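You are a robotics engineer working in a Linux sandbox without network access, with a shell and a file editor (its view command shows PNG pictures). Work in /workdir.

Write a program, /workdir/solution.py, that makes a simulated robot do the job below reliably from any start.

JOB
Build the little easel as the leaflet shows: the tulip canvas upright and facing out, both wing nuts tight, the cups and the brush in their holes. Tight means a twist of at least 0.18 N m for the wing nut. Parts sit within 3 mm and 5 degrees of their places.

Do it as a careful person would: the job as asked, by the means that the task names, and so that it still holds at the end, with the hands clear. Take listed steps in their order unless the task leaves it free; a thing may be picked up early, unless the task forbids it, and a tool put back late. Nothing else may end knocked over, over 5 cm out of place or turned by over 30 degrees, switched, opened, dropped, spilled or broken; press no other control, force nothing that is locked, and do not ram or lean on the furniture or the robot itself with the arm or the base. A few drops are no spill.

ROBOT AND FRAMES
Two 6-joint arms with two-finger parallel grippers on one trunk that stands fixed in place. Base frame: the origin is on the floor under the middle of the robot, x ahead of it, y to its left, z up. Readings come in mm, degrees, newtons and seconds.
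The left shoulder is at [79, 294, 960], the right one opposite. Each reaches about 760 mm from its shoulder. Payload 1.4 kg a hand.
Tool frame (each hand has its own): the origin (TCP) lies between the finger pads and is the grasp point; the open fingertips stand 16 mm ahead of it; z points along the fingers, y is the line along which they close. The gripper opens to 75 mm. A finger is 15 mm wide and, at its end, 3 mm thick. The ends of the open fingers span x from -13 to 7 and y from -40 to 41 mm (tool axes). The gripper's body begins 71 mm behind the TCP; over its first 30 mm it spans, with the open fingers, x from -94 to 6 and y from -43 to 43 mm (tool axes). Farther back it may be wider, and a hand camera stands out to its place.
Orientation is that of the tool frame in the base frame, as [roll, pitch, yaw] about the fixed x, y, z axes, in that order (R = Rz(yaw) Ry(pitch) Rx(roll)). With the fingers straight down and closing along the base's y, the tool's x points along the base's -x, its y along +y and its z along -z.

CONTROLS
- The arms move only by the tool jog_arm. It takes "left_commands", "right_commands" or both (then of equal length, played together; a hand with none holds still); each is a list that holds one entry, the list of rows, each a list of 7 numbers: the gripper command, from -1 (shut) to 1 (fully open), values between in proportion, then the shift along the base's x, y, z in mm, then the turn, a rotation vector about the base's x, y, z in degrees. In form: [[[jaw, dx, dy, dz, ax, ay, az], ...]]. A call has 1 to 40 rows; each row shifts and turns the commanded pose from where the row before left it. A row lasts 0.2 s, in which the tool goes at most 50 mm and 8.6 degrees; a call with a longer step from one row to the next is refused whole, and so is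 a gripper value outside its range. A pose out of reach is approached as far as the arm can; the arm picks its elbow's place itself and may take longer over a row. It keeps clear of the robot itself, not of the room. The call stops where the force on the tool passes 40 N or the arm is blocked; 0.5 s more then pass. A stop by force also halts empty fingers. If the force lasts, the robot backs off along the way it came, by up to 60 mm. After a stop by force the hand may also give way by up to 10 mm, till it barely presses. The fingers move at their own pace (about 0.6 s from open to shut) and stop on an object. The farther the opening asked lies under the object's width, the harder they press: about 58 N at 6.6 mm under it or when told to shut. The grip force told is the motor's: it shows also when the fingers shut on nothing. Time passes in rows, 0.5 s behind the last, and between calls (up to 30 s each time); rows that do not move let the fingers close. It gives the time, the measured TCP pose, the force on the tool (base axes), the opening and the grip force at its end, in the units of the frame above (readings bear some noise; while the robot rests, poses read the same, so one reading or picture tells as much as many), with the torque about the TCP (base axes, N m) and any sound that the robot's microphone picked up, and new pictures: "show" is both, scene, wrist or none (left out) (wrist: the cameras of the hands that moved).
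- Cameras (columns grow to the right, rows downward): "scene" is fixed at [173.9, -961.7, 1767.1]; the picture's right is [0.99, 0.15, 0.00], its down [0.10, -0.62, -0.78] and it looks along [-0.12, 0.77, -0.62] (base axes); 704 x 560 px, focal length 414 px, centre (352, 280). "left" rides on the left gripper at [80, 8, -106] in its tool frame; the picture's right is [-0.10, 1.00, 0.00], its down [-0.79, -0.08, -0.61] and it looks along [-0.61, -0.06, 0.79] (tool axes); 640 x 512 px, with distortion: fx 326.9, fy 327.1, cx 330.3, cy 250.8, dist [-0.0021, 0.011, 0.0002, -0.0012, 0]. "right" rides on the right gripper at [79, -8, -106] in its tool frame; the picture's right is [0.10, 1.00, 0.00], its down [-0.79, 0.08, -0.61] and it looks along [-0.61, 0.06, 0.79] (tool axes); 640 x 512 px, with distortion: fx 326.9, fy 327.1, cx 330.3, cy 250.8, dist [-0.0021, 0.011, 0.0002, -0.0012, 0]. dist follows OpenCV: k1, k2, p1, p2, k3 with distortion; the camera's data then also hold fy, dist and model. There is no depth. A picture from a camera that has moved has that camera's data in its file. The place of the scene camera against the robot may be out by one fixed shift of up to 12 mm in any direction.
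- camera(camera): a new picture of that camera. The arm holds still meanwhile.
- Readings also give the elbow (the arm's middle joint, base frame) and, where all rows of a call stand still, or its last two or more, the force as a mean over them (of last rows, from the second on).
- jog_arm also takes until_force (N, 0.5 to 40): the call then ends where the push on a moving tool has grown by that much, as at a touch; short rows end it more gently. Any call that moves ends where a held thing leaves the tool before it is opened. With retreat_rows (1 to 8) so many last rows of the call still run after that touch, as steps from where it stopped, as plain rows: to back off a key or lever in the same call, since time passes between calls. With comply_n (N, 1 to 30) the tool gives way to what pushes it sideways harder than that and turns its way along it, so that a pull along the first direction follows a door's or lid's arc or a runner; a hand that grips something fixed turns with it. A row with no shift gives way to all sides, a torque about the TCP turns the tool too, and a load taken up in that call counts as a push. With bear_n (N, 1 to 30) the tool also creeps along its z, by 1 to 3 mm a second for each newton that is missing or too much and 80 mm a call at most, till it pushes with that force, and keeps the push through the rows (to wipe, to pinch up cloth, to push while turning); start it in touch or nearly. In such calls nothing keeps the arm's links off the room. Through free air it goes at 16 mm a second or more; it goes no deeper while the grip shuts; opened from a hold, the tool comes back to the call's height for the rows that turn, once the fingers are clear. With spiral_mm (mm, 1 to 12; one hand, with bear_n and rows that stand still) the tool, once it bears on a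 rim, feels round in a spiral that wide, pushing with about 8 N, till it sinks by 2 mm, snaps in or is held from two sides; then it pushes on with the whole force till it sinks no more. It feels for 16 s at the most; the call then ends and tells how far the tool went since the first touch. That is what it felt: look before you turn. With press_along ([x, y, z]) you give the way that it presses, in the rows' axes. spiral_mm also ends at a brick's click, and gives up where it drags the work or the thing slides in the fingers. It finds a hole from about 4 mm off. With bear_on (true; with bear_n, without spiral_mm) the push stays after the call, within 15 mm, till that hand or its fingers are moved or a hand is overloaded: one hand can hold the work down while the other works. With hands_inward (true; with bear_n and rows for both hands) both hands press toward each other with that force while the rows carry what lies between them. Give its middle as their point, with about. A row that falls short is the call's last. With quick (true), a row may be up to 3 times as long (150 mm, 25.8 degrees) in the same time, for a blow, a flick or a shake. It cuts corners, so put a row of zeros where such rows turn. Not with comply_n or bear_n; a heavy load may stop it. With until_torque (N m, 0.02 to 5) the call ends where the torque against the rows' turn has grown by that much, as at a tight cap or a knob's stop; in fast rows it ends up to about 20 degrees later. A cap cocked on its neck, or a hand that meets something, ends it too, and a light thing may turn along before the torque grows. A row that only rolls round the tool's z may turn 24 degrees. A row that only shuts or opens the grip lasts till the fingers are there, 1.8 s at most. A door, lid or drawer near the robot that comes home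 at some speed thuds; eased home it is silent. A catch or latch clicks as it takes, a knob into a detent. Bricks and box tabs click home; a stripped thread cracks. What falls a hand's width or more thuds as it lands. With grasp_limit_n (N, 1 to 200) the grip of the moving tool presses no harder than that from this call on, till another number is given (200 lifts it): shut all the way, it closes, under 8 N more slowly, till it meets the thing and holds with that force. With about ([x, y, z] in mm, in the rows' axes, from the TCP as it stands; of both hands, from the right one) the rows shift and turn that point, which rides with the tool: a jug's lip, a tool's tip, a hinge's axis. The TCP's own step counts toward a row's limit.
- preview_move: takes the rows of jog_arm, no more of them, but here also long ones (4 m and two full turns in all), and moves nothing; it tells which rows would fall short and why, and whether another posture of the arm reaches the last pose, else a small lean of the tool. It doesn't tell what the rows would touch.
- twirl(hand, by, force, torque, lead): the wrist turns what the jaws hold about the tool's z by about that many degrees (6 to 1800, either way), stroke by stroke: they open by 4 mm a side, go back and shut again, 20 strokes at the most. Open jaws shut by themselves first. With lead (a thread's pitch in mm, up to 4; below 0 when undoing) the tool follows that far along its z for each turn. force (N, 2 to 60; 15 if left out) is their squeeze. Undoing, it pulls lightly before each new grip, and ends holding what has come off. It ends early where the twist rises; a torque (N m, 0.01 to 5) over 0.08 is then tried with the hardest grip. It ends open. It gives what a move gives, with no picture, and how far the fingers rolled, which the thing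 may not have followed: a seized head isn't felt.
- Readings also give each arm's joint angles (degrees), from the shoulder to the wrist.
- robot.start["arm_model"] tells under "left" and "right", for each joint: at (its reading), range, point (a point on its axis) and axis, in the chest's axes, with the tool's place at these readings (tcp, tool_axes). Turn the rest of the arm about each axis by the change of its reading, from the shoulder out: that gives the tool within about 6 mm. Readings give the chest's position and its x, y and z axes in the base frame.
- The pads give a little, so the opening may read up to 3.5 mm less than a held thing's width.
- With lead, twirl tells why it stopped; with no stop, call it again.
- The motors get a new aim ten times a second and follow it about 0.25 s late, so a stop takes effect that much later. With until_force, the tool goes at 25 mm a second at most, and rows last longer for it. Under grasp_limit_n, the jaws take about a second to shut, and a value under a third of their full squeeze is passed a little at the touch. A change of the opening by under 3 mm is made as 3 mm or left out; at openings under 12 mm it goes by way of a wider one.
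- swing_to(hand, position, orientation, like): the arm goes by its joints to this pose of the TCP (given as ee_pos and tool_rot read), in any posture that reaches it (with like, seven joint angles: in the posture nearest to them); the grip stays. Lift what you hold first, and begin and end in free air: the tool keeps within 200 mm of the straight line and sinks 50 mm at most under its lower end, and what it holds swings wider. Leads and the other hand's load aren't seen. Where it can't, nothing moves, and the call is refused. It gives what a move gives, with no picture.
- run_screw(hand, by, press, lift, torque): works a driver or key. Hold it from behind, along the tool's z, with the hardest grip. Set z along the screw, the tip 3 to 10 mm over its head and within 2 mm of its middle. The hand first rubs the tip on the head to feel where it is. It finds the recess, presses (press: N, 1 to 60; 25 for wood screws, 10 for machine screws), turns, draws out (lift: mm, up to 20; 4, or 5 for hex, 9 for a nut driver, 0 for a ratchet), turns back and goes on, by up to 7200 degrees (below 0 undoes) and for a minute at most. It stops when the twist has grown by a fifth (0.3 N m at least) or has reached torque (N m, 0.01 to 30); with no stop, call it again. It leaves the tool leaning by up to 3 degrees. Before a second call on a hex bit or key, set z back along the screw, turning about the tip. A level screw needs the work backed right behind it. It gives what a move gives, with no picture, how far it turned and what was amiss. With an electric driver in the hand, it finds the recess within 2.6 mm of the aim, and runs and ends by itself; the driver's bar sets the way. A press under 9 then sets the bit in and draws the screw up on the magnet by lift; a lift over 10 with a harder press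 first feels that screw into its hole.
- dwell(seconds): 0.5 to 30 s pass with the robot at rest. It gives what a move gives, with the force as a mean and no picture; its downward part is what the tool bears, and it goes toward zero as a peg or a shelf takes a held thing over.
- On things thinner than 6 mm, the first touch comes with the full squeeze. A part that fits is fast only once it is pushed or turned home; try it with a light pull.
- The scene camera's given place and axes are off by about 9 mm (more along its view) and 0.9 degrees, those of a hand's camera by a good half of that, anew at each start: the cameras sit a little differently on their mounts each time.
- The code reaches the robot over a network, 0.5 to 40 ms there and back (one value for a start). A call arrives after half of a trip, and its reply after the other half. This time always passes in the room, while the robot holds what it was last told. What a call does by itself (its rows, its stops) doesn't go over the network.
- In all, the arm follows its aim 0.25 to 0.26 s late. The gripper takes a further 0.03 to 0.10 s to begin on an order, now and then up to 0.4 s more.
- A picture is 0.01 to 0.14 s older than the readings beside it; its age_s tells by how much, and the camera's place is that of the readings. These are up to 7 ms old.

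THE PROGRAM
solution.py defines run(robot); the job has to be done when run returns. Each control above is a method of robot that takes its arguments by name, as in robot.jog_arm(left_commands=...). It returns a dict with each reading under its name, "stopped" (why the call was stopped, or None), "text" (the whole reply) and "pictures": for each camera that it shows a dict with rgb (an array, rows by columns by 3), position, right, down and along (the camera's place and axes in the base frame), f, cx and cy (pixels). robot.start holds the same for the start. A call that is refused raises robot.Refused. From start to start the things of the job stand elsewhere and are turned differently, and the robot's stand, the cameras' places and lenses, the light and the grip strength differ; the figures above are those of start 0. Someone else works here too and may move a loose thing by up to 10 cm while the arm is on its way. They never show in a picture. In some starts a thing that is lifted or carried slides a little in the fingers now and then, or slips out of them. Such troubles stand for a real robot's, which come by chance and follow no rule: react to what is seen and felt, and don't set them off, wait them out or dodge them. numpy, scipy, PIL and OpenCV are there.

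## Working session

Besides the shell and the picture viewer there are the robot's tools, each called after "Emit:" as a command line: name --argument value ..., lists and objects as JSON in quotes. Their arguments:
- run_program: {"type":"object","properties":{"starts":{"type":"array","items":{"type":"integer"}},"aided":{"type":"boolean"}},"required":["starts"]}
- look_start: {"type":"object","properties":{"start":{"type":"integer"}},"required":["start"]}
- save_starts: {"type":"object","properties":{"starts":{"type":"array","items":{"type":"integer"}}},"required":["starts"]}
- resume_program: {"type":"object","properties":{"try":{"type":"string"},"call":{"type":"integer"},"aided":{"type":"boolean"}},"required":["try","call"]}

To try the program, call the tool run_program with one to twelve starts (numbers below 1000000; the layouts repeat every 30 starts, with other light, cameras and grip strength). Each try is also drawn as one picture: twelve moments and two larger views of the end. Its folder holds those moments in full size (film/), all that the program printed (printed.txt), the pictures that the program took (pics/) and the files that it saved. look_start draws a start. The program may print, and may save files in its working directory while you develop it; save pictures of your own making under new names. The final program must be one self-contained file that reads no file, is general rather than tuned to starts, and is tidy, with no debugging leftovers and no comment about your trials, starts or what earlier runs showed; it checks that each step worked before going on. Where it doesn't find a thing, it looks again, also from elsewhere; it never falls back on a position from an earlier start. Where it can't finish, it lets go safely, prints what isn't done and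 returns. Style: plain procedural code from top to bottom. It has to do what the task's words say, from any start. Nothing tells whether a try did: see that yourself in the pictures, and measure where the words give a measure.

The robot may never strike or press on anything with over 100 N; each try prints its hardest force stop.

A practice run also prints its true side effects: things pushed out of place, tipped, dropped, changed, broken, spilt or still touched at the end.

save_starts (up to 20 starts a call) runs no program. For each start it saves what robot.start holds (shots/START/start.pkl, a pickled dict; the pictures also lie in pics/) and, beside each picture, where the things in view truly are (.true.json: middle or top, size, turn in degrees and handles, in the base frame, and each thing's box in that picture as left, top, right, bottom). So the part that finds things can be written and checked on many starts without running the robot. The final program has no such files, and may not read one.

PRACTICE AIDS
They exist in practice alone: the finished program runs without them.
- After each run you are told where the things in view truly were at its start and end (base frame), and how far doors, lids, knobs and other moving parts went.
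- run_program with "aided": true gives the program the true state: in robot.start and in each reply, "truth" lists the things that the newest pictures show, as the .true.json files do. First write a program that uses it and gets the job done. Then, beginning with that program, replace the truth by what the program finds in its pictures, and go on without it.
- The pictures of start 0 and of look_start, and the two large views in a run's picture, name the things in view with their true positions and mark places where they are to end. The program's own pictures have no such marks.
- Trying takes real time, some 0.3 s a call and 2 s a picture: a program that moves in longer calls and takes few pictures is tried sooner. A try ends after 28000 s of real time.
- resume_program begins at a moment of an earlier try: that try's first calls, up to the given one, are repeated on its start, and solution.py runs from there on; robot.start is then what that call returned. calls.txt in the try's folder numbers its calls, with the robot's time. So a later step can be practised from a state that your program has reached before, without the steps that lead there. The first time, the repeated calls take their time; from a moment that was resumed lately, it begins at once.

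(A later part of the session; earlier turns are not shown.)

```bash
cd /workdir && wc -l src/*.py
```

```text
   225 src/ctl.py
    28 src/dev0.py
    29 src/dev1.py
    65 src/dev2.py
    42 src/devlog.py
   183 src/kin.py
    61 src/models.py
    46 src/parts.py
   112 src/plan.py
    20 src/t1.py
    59 src/t2.py
    24 src/t3.py
    16 src/t4.py
     7 src/t5.py
    33 src/t6.py
    53 src/t7.py
   265 src/vis.py
   730 src/work.py
  1998 total
```

```bash
cd /workdir && cat src/kin.py src/vis.py
```

```text
import functools
import itertools

import cv2
import numpy as np
from scipy.spatial import ConvexHull
from scipy.spatial.transform import Rotation

GAMMA = 2.2
TABLE = 740.0
UP = np.array([0.0, 0.0, 1.0])
DOWN = np.diag([-1.0, 1.0, -1.0])
SIDE = {'left': 1.0, 'right': -1.0}
OTHER = {'left': 'right', 'right': 'left'}
Q_LOW = np.array([-148.0, -88.0, 2.0, -88.0, 2.0, -118.0])
Q_HIGH = np.array([173.0, 118.0, 175.0, 88.0, 178.0, 118.0])
STIFFNESS = np.array([1.4, 1.4, 1.4, 0.175, 0.175, 0.175])
WRIST = np.array([-44.0, 0.0, -166.3])
S = {}


# ---------------------------------------------------------------- rigid motions (mm, degrees; all take stacks)

def unit(v):
    v = np.asarray(v, float)
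    return v / (np.linalg.norm(v, axis=-1, keepdims=True) + 1e-12)


def norm(v):
    return np.linalg.norm(v, axis=-1)


def rot(v):
    return Rotation.from_rotvec(np.array(v, float), degrees=True).as_matrix()


def rotvec(R):
    return Rotation.from_matrix(np.array(R)).as_rotvec(degrees=True)


def about(axis, angle):
    a = np.radians(angle)
    i, j = (axis + 1) % 3, (axis + 2) % 3
    T = np.zeros(np.shape(a) + (4, 4))
    T[..., axis, axis] = T[..., 3, 3] = 1
    T[..., i, i] = T[..., j, j] = np.cos(a)
    T[..., j, i] = np.sin(a)
    T[..., i, j] = -np.sin(a)
    return T


rx, ry, rz = (functools.partial(about, axis) for axis in range(3))


def frame(p=(0, 0, 0), R=np.eye(3)):
    T = np.zeros(np.broadcast_shapes(np.shape(p)[:-1], np.shape(R)[:-2]) + (4, 4))
    T[..., :3, :3], T[..., :3, 3], T[..., 3, 3] = R, p, 1
    return T


def shift(x=0.0, y=0.0, z=0.0):
    return frame(np.stack(np.broadcast_arrays(x, y, z), -1))


def inv(T):
    R = np.swapaxes(T[..., :3, :3], -1, -2)
    return frame(-(R @ T[..., :3, 3:])[..., 0], R)


def apply(T, P):
    P = np.asarray(P, float)
    return P @ np.swapaxes(T[..., :3, :3], -1, -2) + (T[..., :3, 3] if P.ndim == 1 or T.ndim == 2 else T[..., None, :3, 3])


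def twist(x):
    return frame(x[..., :3], rot(x[..., 3:]))


def untwist(T):
    return np.concatenate([T[..., :3, 3], rotvec(T[..., :3, :3])], -1)


def adjoint(T):
    """Turns a small shift and turn in the frame T into one in the frame that T is given in."""
    R = T[:3, :3]
    return np.block([[R, np.radians(np.cross(T[:3, 3], R.T).T)], [np.zeros((3, 3)), R]])


def gap(A, B):
    """The shift and the turn, both in the outer frame's axes, that take A to B."""
    return np.concatenate([B[..., :3, 3] - A[..., :3, 3], rotvec(B[..., :3, :3] @ np.swapaxes(A[..., :3, :3], -1, -2))], -1)


def between(A, B, count):
    d = gap(A, B) * np.arange(1, count + 1)[:, None] / count
    return frame(A[:3, 3] + d[:, :3], rot(d[:, 3:]) @ A[:3, :3])


def yaw_of(T):
    return np.degrees(np.arctan2(T[..., 1, 0], T[..., 0, 0]))


def wrap(angle, period=360.0):
    return (angle + period / 2) % period - period / 2


# ---------------------------------------------------------------- the arms

def chain(hand, q):
    """The frames of the six joints and of the tool."""
    s = SIDE[hand]
    links = [shift(60, 300 * s, 960) @ rz(-s * q[..., 0])]
    for step in (shift(20) @ ry(q[..., 1]), shift(z=264) @ ry(q[..., 2] - 90), shift(245, 0, 60) @ ry(q[..., 3] - 90),
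                 shift(z=-74) @ rx(s * (q[..., 4] - 90)), rz(s * q[..., 5]), frame([-44, 0, -166.3], DOWN)):
        links.append(links[-1] @ step)
    return links


def forward(hand, q):
    return chain(hand, q)[-1]


def joints(hand, T):
    """The joint angles for a tool pose, and how far (degrees) they stay inside their limits."""
    s = SIDE[hand]
    w = apply(T, WRIST) - [60, 300 * s, 960]
    head = np.degrees(np.arctan2(w[..., 1], w[..., 0]))
    M = (rz(-head) @ T)[..., :3, :3] @ DOWN
    pitch = np.arctan2(M[..., 0, 2], M[..., 2, 2])
    side = np.degrees(np.arcsin(np.clip(-M[..., 1, 2], -1, 1)))
    roll = np.degrees(np.arctan2(M[..., 1, 0], M[..., 1, 1]))
    r = np.hypot(w[..., 0], w[..., 1]) - 20 + 74 * np.sin(pitch)
    z = w[..., 2] + 74 * np.cos(pitch)
    d, fore = np.hypot(r, z), np.hypot(245, 60)
    bend = np.arccos(np.clip((d * d - 264 ** 2 - fore ** 2) / (2 * 264 * fore), -1, 1))
    q2 = np.degrees(np.arctan2(r, z) - np.arctan2(fore * np.sin(bend), 264 + fore * np.cos(bend)))
    q3 = np.degrees(bend + np.arctan2(60, 245))
    q = np.stack([-s * head, q2, q3, np.degrees(pitch) + 180 - q2 - q3, 90 + s * side, s * roll], -1)
    return q, (512 - d) * 0.5


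def joint_axes(hand, links):
    s = SIDE[hand]
    picks = ((2, -s), (1, 1), (1, 1), (1, 1), (0, s), (2, s))
    return np.stack([sign * link[..., :3, k] for link, (k, sign) in zip(links, picks)], -2)


def weight_torques(hand, q):
    """The torques (N m) that the arm's own weight puts on its joints."""
    links = chain(hand, q)
    at = np.stack([link[..., :3, 3] for link in links[:6]], -2)
    masses = [((at[..., j, :] + at[..., j + 1, :]) / 2, kg, j) for j, kg in ((1, 1.4), (2, 1.0), (3, 0.45))]
    moment = 0
    for centre, kg, last in masses + [(apply(links[6], [-40, 0, -100]), 0.9, 5)]:
        moment = moment + np.cross(centre[..., None, :] - at, -0.00981 * kg * UP) * (np.arange(6) <= last)[:, None]
    return (joint_axes(hand, links) * moment).sum(-1)


# An arm's errors: 6 joint offsets, 6 joint compliances, the shoulder's shift and the camera's shift and turn.
ARM_USUAL = np.array([0] * 6 + [0, 0.02, 0.08, 0.45, 0.45, 0] + [0] * 9)
ARM_SPREAD = np.array([0.5, 0.8, 0.8, 2, 1.5, 3] + [1e-3, 0.02, 0.08, 0.2, 0.3, 1e-3] + [6, 3, 3] + [0.4, 0.4, 0.7, 0.2, 0.2, 0.15])


def true_joints(hand, q):
    errors = S['errors'][hand]
    return q + errors[:6] + errors[6:12] * weight_torques(hand, q + errors[:6])


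def true_pose(hand, q):
    """Where the tool truly is when the motors read q."""
    return frame(S['errors'][hand][12:15]) @ forward(hand, true_joints(hand, q))


def solve_arm(hand, T):
    """The motors' readings that truly put the tool at T, and their slack to the limits."""
    errors = S['errors'][hand]
    q, stretch = joints(hand, frame(-errors[12:15]) @ T)
    q = q - errors[:6] - errors[6:12] * weight_torques(hand, q)
    return q, np.minimum(np.minimum(q - Q_LOW, Q_HIGH - q).min(-1), stretch)


def camera_pose(hand, q):
    return true_pose(hand, q) @ S['mount'][hand] @ twist(S['errors'][hand][15:])


def solid(points):
    """A convex body: its corners and its bounding planes."""
    points = np.asarray(points, float)
    hull = ConvexHull(points)
    return {'corners': points[hull.vertices], 'planes': np.unique(hull.equations.round(4), axis=0)}


def outline(corners, closed=True):
    corners = np.asarray(corners, float)
    count = len(corners) if closed else len(corners) - 1
    return {'lines': [(corners[i], corners[(i + 1) % len(corners)]) for i in range(count)]}


def window(x0, x1, y0, y1, z):
    return outline([(x0, y0, z), (x1, y0, z), (x1, y1, z), (x0, y1, z)])


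def block(x0, x1, y0, y1, z0, z1):
    posts = [(np.array([x, y, z0], float), np.array([x, y, z1], float)) for x in (x0, x1) for y in (y0, y1)]
    return {'solids': [solid([p for post in posts for p in post])],
            'lines': window(x0, x1, y0, y1, z0)['lines'] + window(x0, x1, y0, y1, z1)['lines'] + posts}


def prism(corners, offset):
    """A flat convex outline pulled out by offset."""
    near, far = np.asarray(corners, float), np.asarray(corners, float) + offset
    return {'solids': [solid(np.vstack([near, far]))], 'lines': outline(near)['lines'] + outline(far)['lines']}


def circle(centre, axis, radius, count):
    u = unit(np.cross(axis, [0.6, 0.8, 0] if abs(axis[2]) > 0.5 else [0, 0, 1]))
    v = np.cross(unit(axis), u)
    a = np.arange(count)[:, None] * 2 * np.pi / count
    return np.asarray(centre, float) + radius * (np.cos(a) * u + np.sin(a) * v), np.cos(a) * v - np.sin(a) * u


def ring(centre, radius, axis=(0, 0, 1)):
    return {'rings': [(centre, axis, radius)]}


def rod(a, b, radius, ends=(0, 1)):
    a, b = np.asarray(a, float), np.asarray(b, float)
    axis = unit(b - a)
    return {'solids': [solid(np.vstack([circle(c, axis, radius, 14)[0] for c in (a, b)]))],
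            'rings': [((a, b)[i], axis, radius) for i in ends], 'rods': [(a, b, radius)]}


def shape(step, *pieces):
    """Joins pieces into a model and samples its edges every step mm."""
    model = {key: [x for piece in pieces for x in piece.get(key, [])] for key in ('solids', 'lines', 'rings', 'rods')}
    points, tangents, ids = [], [], []
    for a, b in model['lines']:
        length = np.linalg.norm(b - a)
        margin = min(1.5, 0.3 * length)
        t = np.linspace(margin, length - margin, int(np.clip(length / step, 4, 30)))[:, None]
        points.append(a + t * unit(b - a))
        tangents.append(unit(b - a) + 0 * t)
    for centre, axis, radius in model['rings']:
        p, t = circle(centre, axis, radius, int(np.clip(6.3 * radius / step, 16, 48)))
        points.append(p)
        tangents.append(t)
    model['ids'] = np.concatenate([np.full(len(p), i) for i, p in enumerate(points)])
    model.update(points=np.vstack(points), tangents=np.vstack(tangents), step=step)
    return model


def joined(*members):
    """One model made of (model, pose) pairs."""
    return {'points': np.vstack([apply(T, model['points']) for model, T in members]),
            'tangents': np.vstack([model['tangents'] @ T[:3, :3].T for model, T in members]),
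            'ids': np.concatenate([model['ids'] + 100 * k for k, (model, T) in enumerate(members)]), 'step': 2,
            'solids': [solid(apply(T, body['corners'])) for model, T in members for body in model['solids']],
            'rods': [(apply(T, a), apply(T, b), radius) for model, T in members for a, b, radius in model['rods']]}


def hidden(points, eye, solids, margin):
    """Which points a solid (grown by margin) hides from the eye; all in the solids' frame."""
    out = np.zeros(len(points), bool)
    for body in solids:
        n, d = body['planes'][:, :3], body['planes'][:, 3] - margin
        start = eye @ n.T + d
        rate = (points - eye) @ n.T
        rate[np.abs(rate) < 1e-9] = 1e-9
        t = -start / rate
        enter = np.where(rate < 0, t, 0).max(1)
        leave = np.where(rate > 0, t, 1).min(1)
        out |= np.maximum(enter, 0) < np.minimum(leave, 1)
    return out


def project(view, P):
    x, y = P[..., 0] / np.maximum(P[..., 2], 1), P[..., 1] / np.maximum(P[..., 2], 1)
    k1, k2, p1, p2, k3 = view['dist']
    r2 = np.minimum(x * x + y * y, 3)
    g = 1 + r2 * (k1 + r2 * (k2 + r2 * k3))
    return np.stack([view['cx'] + view['fx'] * (x * g + 2 * p1 * x * y + p2 * (r2 + 2 * x * x)),
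                     view['cy'] + view['fy'] * (y * g + 2 * p2 * x * y + p1 * (r2 + 2 * y * y))], -1)


def sample(image, uv):
    flat = uv.reshape(-1, 2).astype(np.float32)
    size = len(flat)
    flat = np.vstack([flat, np.zeros((-size % 1000, 2), np.float32)]).reshape(-1, 1000, 2)
    out = cv2.remap(image, flat, None, cv2.INTER_LINEAR, borderMode=cv2.BORDER_REPLICATE)
    return out.reshape(-1, *image.shape[2:])[:size].reshape(*uv.shape[:-1], *image.shape[2:])


def make_view(picture):
    rgb = np.asarray(picture['rgb'], np.float32)
    smooth = cv2.GaussianBlur(rgb, (0, 0), 0.7)
    light = (smooth / 255) ** GAMMA
    level = cv2.GaussianBlur(light.mean(2), (0, 0), 2.5)[..., None] + 0.16 ** GAMMA
    gx = cv2.Scharr(light, -1, 1, 0) / 32 / level / GAMMA
    gy = cv2.Scharr(light, -1, 0, 1) / 32 / level / GAMMA
    return {'rgb': smooth, 'gx': gx, 'gy': gy, 'fx': picture['f'], 'fy': picture.get('fy', picture['f']),
            'cx': picture['cx'], 'cy': picture['cy'], 'dist': picture.get('dist', np.zeros(5)),
            'blocked': np.zeros(rgb.shape[:2], np.uint8)}


def contour(view, model, C, others=()):
    """The model's visible edge points and tangents (model frame) for its pose C in the camera's frame."""
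    eye = inv(C)[:3, 3]
    points, tangents, ids = [model['points']], [model['tangents']], [model['ids']]
    for k, (a, b, radius) in enumerate(model['rods']):
        axis, length = unit(b - a), np.linalg.norm(b - a)
        away = (eye - a) - axis * ((eye - a) @ axis)
        c = min(radius / (np.linalg.norm(away) + 1e-9), 1)
        t = np.linspace(1, length - 1, int(np.clip(length / model['step'], 5, 30)))[:, None]
        for sign in (-1, 1):
            points.append(a + t * axis + radius * (c * unit(away) + sign * np.sqrt(1 - c * c) * np.cross(axis, unit(away))))
            tangents.append(axis + 0 * t)
            ids.append(np.full(len(t), 1000 + 2 * k + (sign > 0)))
    points, tangents, ids = np.vstack(points), np.vstack(tangents), np.concatenate(ids)
    P = apply(C, points)
    uv = project(view, P)
    height, width = view['blocked'].shape
    keep = (P[:, 2] > 20) & (uv > 4).all(1) & (uv < [width - 5, height - 5]).all(1)
    keep &= np.linalg.norm(np.cross(tangents, unit(points - eye)), axis=1) > 0.2
    keep[keep] = ~hidden(points[keep], eye, model['solids'], -0.15)
    for other, D in others:
        back = inv(D)
        keep[keep] = ~hidden(apply(back, P[keep]), back[:3, 3], other['solids'], other.get('margin', -0.15))
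    keep[keep] = view['blocked'][uv[keep, 1].astype(int), uv[keep, 0].astype(int)] == 0
    return points[keep], tangents[keep], ids[keep]


def image_edges(view, C, points, tangents):
    uv = project(view, apply(C, points))
    along = unit(project(view, apply(C, points + 0.2 * tangents)) - uv)
    return uv, np.stack([-along[:, 1], along[:, 0]], 1)


def strength(view, uv, normal):
    gx, gy = sample(view['gx'], uv), sample(view['gy'], uv)
    nx, ny = normal[..., :1], normal[..., 1:]
    across = np.sqrt(((gx * nx + gy * ny) ** 2).mean(-1))
    along = np.sqrt(((gy * nx - gx * ny) ** 2).mean(-1))
    return across, along


def find_edges(view, uv, normal, reach):
    """For each point the offsets (px) and weights of the picture's edges along its normal."""
    s = np.arange(-reach - 1, reach + 1.01, 1.0)
    across, along = strength(view, uv[:, None] + s[:, None] * normal[:, None], normal[:, None])
    a, b, c = across[:, :-2], across[:, 1:-1], across[:, 2:]
    peak = (b > a) & (b >= c) & (b > 1.5 * along[:, 1:-1])
    offsets = s[1:-1] + np.clip(0.5 * (a - c) / np.minimum(a - 2 * b + c, -1e-9), -0.5, 0.5)
    return offsets, peak * np.clip((b - 0.012) / 0.07, 0, 1)


def slope(view, C, points, normal):
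    """How the points' offsets along their normals change with a shift (mm) and turn (deg) in the model's frame."""
    P = apply(C, points)
    gx, gy = view['fx'] * normal[:, 0] / P[:, 2], view['fy'] * normal[:, 1] / P[:, 2]
    g = np.stack([gx, gy, -(gx * P[:, 0] + gy * P[:, 1]) / P[:, 2]], 1) @ C[:3, :3]
    return np.hstack([g, np.radians(np.cross(points, g))])


def best_shift(view, model, C, reach, others=()):
    """Moves the model across the picture by up to reach px to where its edges find most support."""
    points, tangents, _ = contour(view, model, C, others)
    if len(points) < 8:
        return C
    pick = slice(None, None, max(1, len(points) // 150))
    uv, normal = image_edges(view, C, points[pick], tangents[pick])
    s = np.arange(-reach, reach + 0.1, 1.5)
    shifts = np.stack(np.meshgrid(s, s), -1).reshape(-1, 2)
    across, along = strength(view, uv + shifts[:, None], normal)
    score = np.clip(across - along, 0, 0.1).mean(1) * (1 - 0.15 * (shifts ** 2).sum(1) / reach ** 2)
    du, dv = shifts[score.argmax()]
    middle = apply(C, points.mean(0))
    goal = middle + np.array([du / view['fx'], dv / view['fy'], 0]) * middle[2]
    axis = np.cross(unit(middle), unit(goal))
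    return frame(R=rot(np.degrees(axis))) @ C


def fit(view, model, C, spread, others=(), widths=(4, 2.5, 1.5, 1, 0.8), prior=None):
    """Fits the model's pose in the camera's frame to the picture's edges; spread is the prior's (mm, deg)."""
    prior = C if prior is None else prior
    hold = np.diag(1 / np.square(spread)) if np.ndim(spread) == 1 else spread
    result = {'C': C, 'support': 0.0, 'count': 0, 'info': np.zeros((6, 6))}
    for width in widths:
        points, tangents, ids = contour(view, model, C, others)
        if len(points) < 8:
            return result
        uv, normal = image_edges(view, C, points, tangents)
        offsets, weights = find_edges(view, uv, normal, int(2.5 * width + 1))
        J = slope(view, C, points, normal)
        away = untwist(inv(prior) @ C)
        x = np.zeros(6)
        for _ in range(4):
            w = weights * np.exp(-0.5 * ((offsets - (J @ x)[:, None]) / width) ** 2)
            total = w.sum(1)
            goal = (w * offsets).sum(1) / (total + 1e-9)
            trust = total / (total + 0.3)
            info = (J * trust[:, None]).T @ J / 2.0
            x = np.linalg.solve(info + hold, J.T @ (trust * goal) / 2.0 - hold @ away)
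        C = C @ twist(x)
    near = (np.minimum(2 * weights, 1) * (np.abs(offsets - (J @ x)[:, None]) < 1.3)).max(1)
    return {'C': C, 'support': near.mean(), 'count': len(points), 'info': info,
            'ids': ids, 'miss': goal - J @ x, 'trust': trust, 'J': J, 'points': points}


def cover(view, model, C, grow=0, mask=None):
    """The picture's pixels that the model's bodies cover."""
    mask = np.zeros(view['blocked'].shape, np.uint8) if mask is None else mask
    own = np.zeros_like(mask)
    for body in model['solids']:
        P = apply(C, body['corners'])
        if P[:, 2].min() > 5:
            uv = np.clip(project(view, P), -2000, 2500)
            cv2.fillConvexPoly(own, cv2.convexHull(np.round(uv * 4).astype(np.int32)), 1, shift=2)
    if grow:
        kernel = cv2.getStructuringElement(cv2.MORPH_ELLIPSE, (2 * abs(grow) + 1,) * 2)
        own = cv2.dilate(own, kernel) if grow > 0 else cv2.erode(own, kernel)
    return mask | own


def fit_views(items, C, spread, widths=(3, 2, 1.5, 1, 0.8)):
    """Fits one pose to several (view, model) pairs."""
    prior, hold = C, np.diag(1 / np.square(spread))
    for width in widths:
        results = [fit(view, model, C, spread, widths=(width,)) for view, model in items]
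        info = sum(r['info'] for r in results)
        pull = sum((r['info'] + hold) @ untwist(inv(C) @ r['C']) for r in results)
        C = C @ twist(np.linalg.solve(info + hold, pull - hold @ untwist(inv(prior) @ C)))
    return C, np.mean([r['support'] for r in results])


def find_mount(hand, views):
    """Where the hand's camera truly sits, from the fingers' outline at several openings."""
    C = inv(mount(hand))
    across, deep = np.arange(-11, 11.1, 1.0), np.arange(-21, 21.1, 1.5)
    shifts = np.stack(np.meshgrid(across, across, deep), -1).reshape(-1, 3)
    items = [(view, finger_edges(hand, view['opening'])) for view in views]
    score = 0
    for view, model in items:
        points, tangents = model['points'][::4], model['tangents'][::4]
        normal = image_edges(view, C, points, tangents)[1]
        a, b = strength(view, project(view, apply(C, points) + shifts[:, None]), normal)
        score = score + np.clip(a - b, 0, 0.15).mean(1)
    C, support = fit_views(items, frame(shifts[score.argmax()]) @ C, [3, 3, 3, 0.5, 0.5, 0.5])
    return inv(C), support
```

```bash
cd /workdir && cat src/models.py src/parts.py src/devlog.py
```

```text
def mount(hand):
    """The hand camera's nominal pose in the tool frame."""
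    s = SIDE[hand]
    along, right = unit([-0.6096, -0.0598 * s, 0.7905]), unit([-0.0977 * s, 0.9952, 0])
    right = unit(right - along * (right @ along))
    return frame([80, 8 * s, -106], np.array([right, np.cross(along, right), along]).T)


def finger_edges(hand, opening):
    """The fingers' outline as the hand's own camera sees it."""
    both = [[(5.4, 3.14, 14), (5.4, 7.55, -11), (5.6, 22.75, -48)], [(5.5, 0.3, 15.3), (6, 2.7, 15.3)],
            [(1.5, 0, 15.3), (-5, 0, 16.15), (-13.7, 0, 7), (-19.9, 0.1, 0), (-30.1, 0.85, -11), (-39.9, 1.5, -22)]]
    one = [[(-39.9, 1.5, -22), (-51.4, 2.2, -35)], [(3.5, 24.93, -61.6), (-14.5, 24.8, -61.7)]]
    other = [[(3.55, 24.8, -54), (3.3, 24.95, -70)], [(5, -29, -62.85), (5, -8, -62.85)]]
    return shape(2.5, *[outline((np.array(line) + [0, opening / 2, 0]) * [1, s * SIDE[hand], 1], False)
                        for s, lines in ((-1, both + one), (1, both + other)) for line in lines])


@functools.lru_cache(200)
def gripper(opening):
    """The hand as convex bodies in the tool frame."""
    levels = [(16, -5, 3), (-11, -30, 7.6), (-35, -51.5, 17.5), (-48, -66, 23), (-62, -94, 25), (-76, -94, 25)]
    solids = []
    for s in (-1, 1):
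        for pair in zip(levels, levels[1:]):
            solids.append(solid([(x, s * (opening / 2 + y), z) for z, back, thick in pair for x in (back, 5.6) for y in (0, thick)]))
    solids += block(-94, 6, -44, 44, -100, -62.5)['solids'] + block(-90, -12, -32, 32, -200, -100)['solids']
    return {'solids': solids}


@functools.lru_cache(200)
def bulky(opening, hand):
    """The hand with its camera and wrist, as it hides things from the other camera."""
    y = 8 * SIDE[hand]
    extra = block(68, 108, y - 18, y + 18, -138, -92)['solids'] + block(-12, 70, y - 14, y + 14, -136, -108)['solids']
    return {'solids': gripper(opening)['solids'] + extra + block(-130, 0, -45, 45, -290, -135)['solids'], 'margin': 1.2}


POSTS = (-55.0, 55.0)
BASE = shape(4, block(-125, 125, -80, 80, -23, 0), *[window(x - 6.25, x + 6.25, 28.75, 41.25, 0) for x in POSTS],
             ring((-45, -50, 0), 17.5), ring((45, -50, 0), 17.5), ring((103, -48, 0), 5.55))
UPRIGHT = shape(2, block(-5.7, 5.7, -5.8, 5.8, -18, 0), block(-7.7, 7.7, -23.7, 23.7, 0.2, 7.6), block(-7.8, 7.8, -7.8, 7.8, 0.2, 159.9),
                rod((0, 0, 160), (0, 0, 183), 2.7, ()), ring((0, -7.85, 22), 3.7, (0, 1, 0)), ring((0, 7.85, 22), 3.7, (0, 1, 0)))
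PEG = shape(1.2, block(-6.8, 6.8, -21.9, 0, -6.8, 6.8), rod((0, 0, 0), (0, 20, 0), 2.8, (1,)))
LEDGE = shape(3, block(-94.9, 94.9, -12, 15.1, 0.3, 25.8), block(-94.9, 94.9, -35.6, -25.4, 0.3, 25.8),
              {'solids': block(-94.9, 94.9, -35, 15, 0.3, 13)['solids']}, window(-94.9, 94.9, -25.4, -12, 13),
              *[window(x - 8.55, x + 8.55, -8.55, 8.55, 25.8) for x in POSTS])
CLAMP = shape(3, block(-71.9, 71.9, -42.6, 13.5, 0.3, 11.8), *[window(x - 8.7, x + 8.7, -8.7, 8.7, 11.8) for x in POSTS])
CROSSBAR = shape(3, block(-71.9, 71.9, -10.9, 10.9, 0.5, 11.8), *[ring((x, 0, 11.8), 3.64) for x in POSTS])
WING = np.array([(7, 2), (13, 5), (15, 13), (14, 15.7), (11, 16.5), (8, 14), (7, 10)])
NUT = shape(1, rod((0, 0, 0), (0, 0, 9.5), 6.9), ring((0, 0, 9.5), 3.14),
            *[prism([(s * x, -1.75, z) for x, z in WING], (0, 3.5, 0)) for s in (-1, 1)])
WASHER = shape(1, rod((0, 0, 0), (0, 0, 2), 10), ring((0, 0, 2), 3.4))
CUP = shape(2, rod((0, 0, 0), (0, 0, 42), 16.5), ring((0, 0, 42), 14.5))
BRUSH = shape(2, rod((0, 0, 0), (0, 0, 82), 4.8), {'solids': rod((0, 0, 82), (0, 0, 130), 4.5)['solids']})
CANVAS = shape(3, block(-75, 75, -6, 6, 0, 90))
STAND = shape(3, block(-50, 50, -21, -7, 0, 18), block(-50, 50, 7, 21, 0, 18), {'solids': block(-72, 72, -12, 12, 0, 5)['solids']})
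RACK = shape(2, block(-22, 22, -20, 20, 0, 30), block(-22, 22, -120, -20, 0, 8), block(-18, 18, -60.3, -49.7, 8, 16),
             block(-18, 18, -105.3, -94.7, 8, 16), {'solids': block(-12, 12, -142, 42, 0, 6)['solids']})


def grips(spots, yaws, pitches, width, lying=np.eye(4), best=0):
    """Ways to hold a part: the tool's pose in the part's frame, the width held and a cost.

    A spot is (x, y, height of the lowest fingertip corner, cost); with a pitch over 0 the hand leans to its camera's side.
    """
    found = []
    for (x, y, z, cost), yaw, pitch in itertools.product(spots, yaws, pitches):
        p = np.radians(pitch)
        z = z + 6 * np.cos(p) + max(7 * np.sin(p), -3.5 * np.sin(p))
        pose = inv(lying) @ shift(x, y, z) @ rz(yaw) @ ry(-pitch) @ frame(R=DOWN) @ inv(PAD)
        found.append({'pose': pose, 'width': width, 'cost': cost + ((pitch - best) / 45) ** 2})
    return found


def spins(turn, step, about_point=(0, 0, 0)):
    return frame(about_point) @ turn(np.arange(0, 360, step)) @ inv(frame(about_point))


PAD = shift(-1.5, 0, 10)
PITCHES = (-32, -24, -16, -8, 0, 10, 20, 30, 38, 45, 51)
LYING = shift(z=7.8) @ ry(90)
ONLY = np.eye(4)[None]

# For each kind of part: its model, how it rests on the table, the turns that leave it the same, and the ways to hold it.
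KINDS = {
    'base': dict(model=BASE, weight=6.5, middle=(0, 0, -12), rest=shift(z=26), same=ONLY,
                 grips=grips([(0, -50, -11, 0)], (90, -90), PITCHES[1:-1], 55, best=10)),
    'upright': dict(model=UPRIGHT, weight=0.33, middle=(0, 0, 70), rest=LYING, same=spins(rz, 180),
                    grips=grips([(z, 0, 2.5, abs(z - 70) / 80) for z in (45, 70, 95)], (0, 180), PITCHES + (42, 48), 15.6, LYING)),
    'peg': dict(model=PEG, weight=0.03, middle=(0, -9, 0), rest=shift(z=7), same=spins(ry, 90),
                grips=grips([(0, -13, -4.8, 0)], (90, -90), PITCHES + (48,), 13.8)),
    'ledge': dict(model=LEDGE, weight=1.3, middle=(0, -10, 12), rest=shift(), same=ONLY,
                  grips=grips([(x, -10.3, 9, abs(x) / 60) for x in (-78, -72, -35, 0, 35, 72, 78)], (0, 180), PITCHES + (48,), 50.8)),
    'canvas': dict(model=CANVAS, weight=0.6, middle=(0, 0, 45), rest=shift(z=5), same=ONLY,
                   grips=grips([(x, 0, 68, abs(x) / 40) for x in (-30, -20, -10, 0, 10, 20, 30)], (0, 180), PITCHES, 12)),
    'clamp': dict(model=CLAMP, weight=0.62, middle=(0, -15, 6), rest=shift(), same=ONLY,
                  grips=grips([(x, -14.6, 2.5, abs(x) / 30) for x in (-25, -12, 0, 12, 25)], (0, 180), PITCHES, 56)),
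    'crossbar': dict(model=CROSSBAR, weight=0.25, middle=(0, 0, 6), rest=shift(), same=spins(rz, 180),
                     grips=grips([(x, 0, 2.5, abs(x) / 30) for x in (-25, -12, 0, 12, 25)], (0,), PITCHES, 22)),
    'washer': dict(model=WASHER, weight=0.04, middle=(0, 0, 1), rest=shift(), same=spins(rz, 10), grips=grips([(0, 0, -2.5, 0)], (0,), PITCHES[2:-2], 20, best=8)),
    'nut': dict(model=NUT, weight=0.15, middle=(0, 0, 7), rest=shift(), same=spins(rz, 180), grips=grips([(0, 0, 2.5, 0)], (0,), PITCHES, 13.8, best=25)),
    'cup': dict(model=CUP, weight=0.15, middle=(0, 0, 20), rest=shift(), same=spins(rz, 15), grips=grips([(0, 0, 25, 0)], (0,), PITCHES, 33, best=15)),
    'brush': dict(model=BRUSH, weight=0.06, middle=(0, 0, 65), rest=shift(z=4), same=spins(rz, 15), grips=grips([(0, 0, 55, 0)], (0,), PITCHES, 9.6, best=30)),
}
import pickle, time, os
np.set_printoptions(precision=2,suppress=True,linewidth=220)
D={'n':0,'v':0,'log':None,'calls':[],'t0':time.process_time()}
def log(*a):
    if D['log'] is None: D['log']=open('log.txt','w')
    print(f"[{D['n']}]",*[round(float(x),2) if isinstance(x,(float,np.floating)) else x for x in a],file=D['log']); D['log'].flush()
def log_call(hand,part,options):
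    D['n']+=1; r=S['now']
    with open('calls.pk','ab') as f: pickle.dump(dict(n=D['n'],hand=hand,aims=part[[0,-2,-1]],rows=len(part)-1,options=options,jaw=S['jaw'][hand],now={k:v for k,v in r.items() if k!='pictures'}),f)
    if r['stopped'] or 'reach' in r['text']: log('!!',hand,r['stopped'],[l for l in r['text'].split('\n') if 'reach' in l])
def log_view(view,reply):
    D['n']+=1; view['n']=D['n']
    d={k:v for k,v in view.items() if k not in ('rgb','gx','gy','blocked')}; d['mount']=S['mount'][view['hand']]; d['truth']=D['truth']=reply.get('truth')
    with open('views.pk','ab') as f: pickle.dump(d,f)
def truth(name,hand=None):
    r=S['robot'].camera(camera=hand or 'scene'); D['n']+=1
    return [t for t in r.get('truth',[]) if t['name']==name]
def log_fit(view,name,model,result,others,delta):
    log('  fit',name,'n',result['count'],'sup',result['support'],delta)
    pts=contour(view,model,result['C'],others)[0]
    with open('fits.pk','ab') as f: pickle.dump(dict(n=view['n'],name=name,uv=project(view,apply(result['C'],pts)),C=result['C'],support=result['support']),f)
def checkpoint(**extra):
    with open('state_%d.pk'%D['n'],'wb') as f: pickle.dump(({k:v for k,v in S.items() if k not in('robot','now','views')},{k:v for k,v in S['now'].items() if k!='pictures'},extra),f)
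def restore(robot,path):
    s,now,extra=pickle.load(open(path,'rb')); S.clear(); S['pressing']=None; S.update(s); S['robot']=robot; S['now']=now; D['n']=int(path.split('_')[-1][:-3]); return extra
def log_truth(name=None):
    kinds={'base':'base','upright':'upright','peg':'peg','ledge':'canvas ledge','canvas':'tulip','clamp':'clamp','crossbar':'crossbar','washer':'washer','nut':'nut','cup':'cup','brush':'brush'}
    tr=D.get('truth') or []; b=[t for t in tr if t['name']=='easel base']
    if b: D['base']=shift(*b[0]['centre'])@shift(z=13)@rz(b[0]['yaw'])
    if 'base' not in D: return
    for t in tr:
        if name is None or kinds[name.split()[0]] in t['name']:
            p=apply(inv(D['base']),t['centre'])
            if abs(p[0])<130 and abs(p[1])<85: log('  TRUTH',t['name'],p,'yaw',wrap(t['yaw']-yaw_of(D['base'])),'tilt',t['tilt'],t['foot_top_z'])
def restore_at(robot,run,n):
    import glob
    d=glob.glob('/workdir/runs/'+run+'*')[0]; k=max(k for k in [int(f.split('_')[-1][:-3]) for f in glob.glob(d+'/state_*.pk')] if k<=n); extra=restore(robot,d+'/state_%d.pk'%k); D['n']=n
    with open(d+'/calls.pk','rb') as f:
        while f.peek(1):
            c=pickle.load(f)
            if k<c['n']<=n: S['now']=c['now']; h=c['hand']; S['aim'][h]=c['aims'][-1]; S['jaw'][h]=c['jaw']; S['goal'][h]=tool(h)
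    return extra
```

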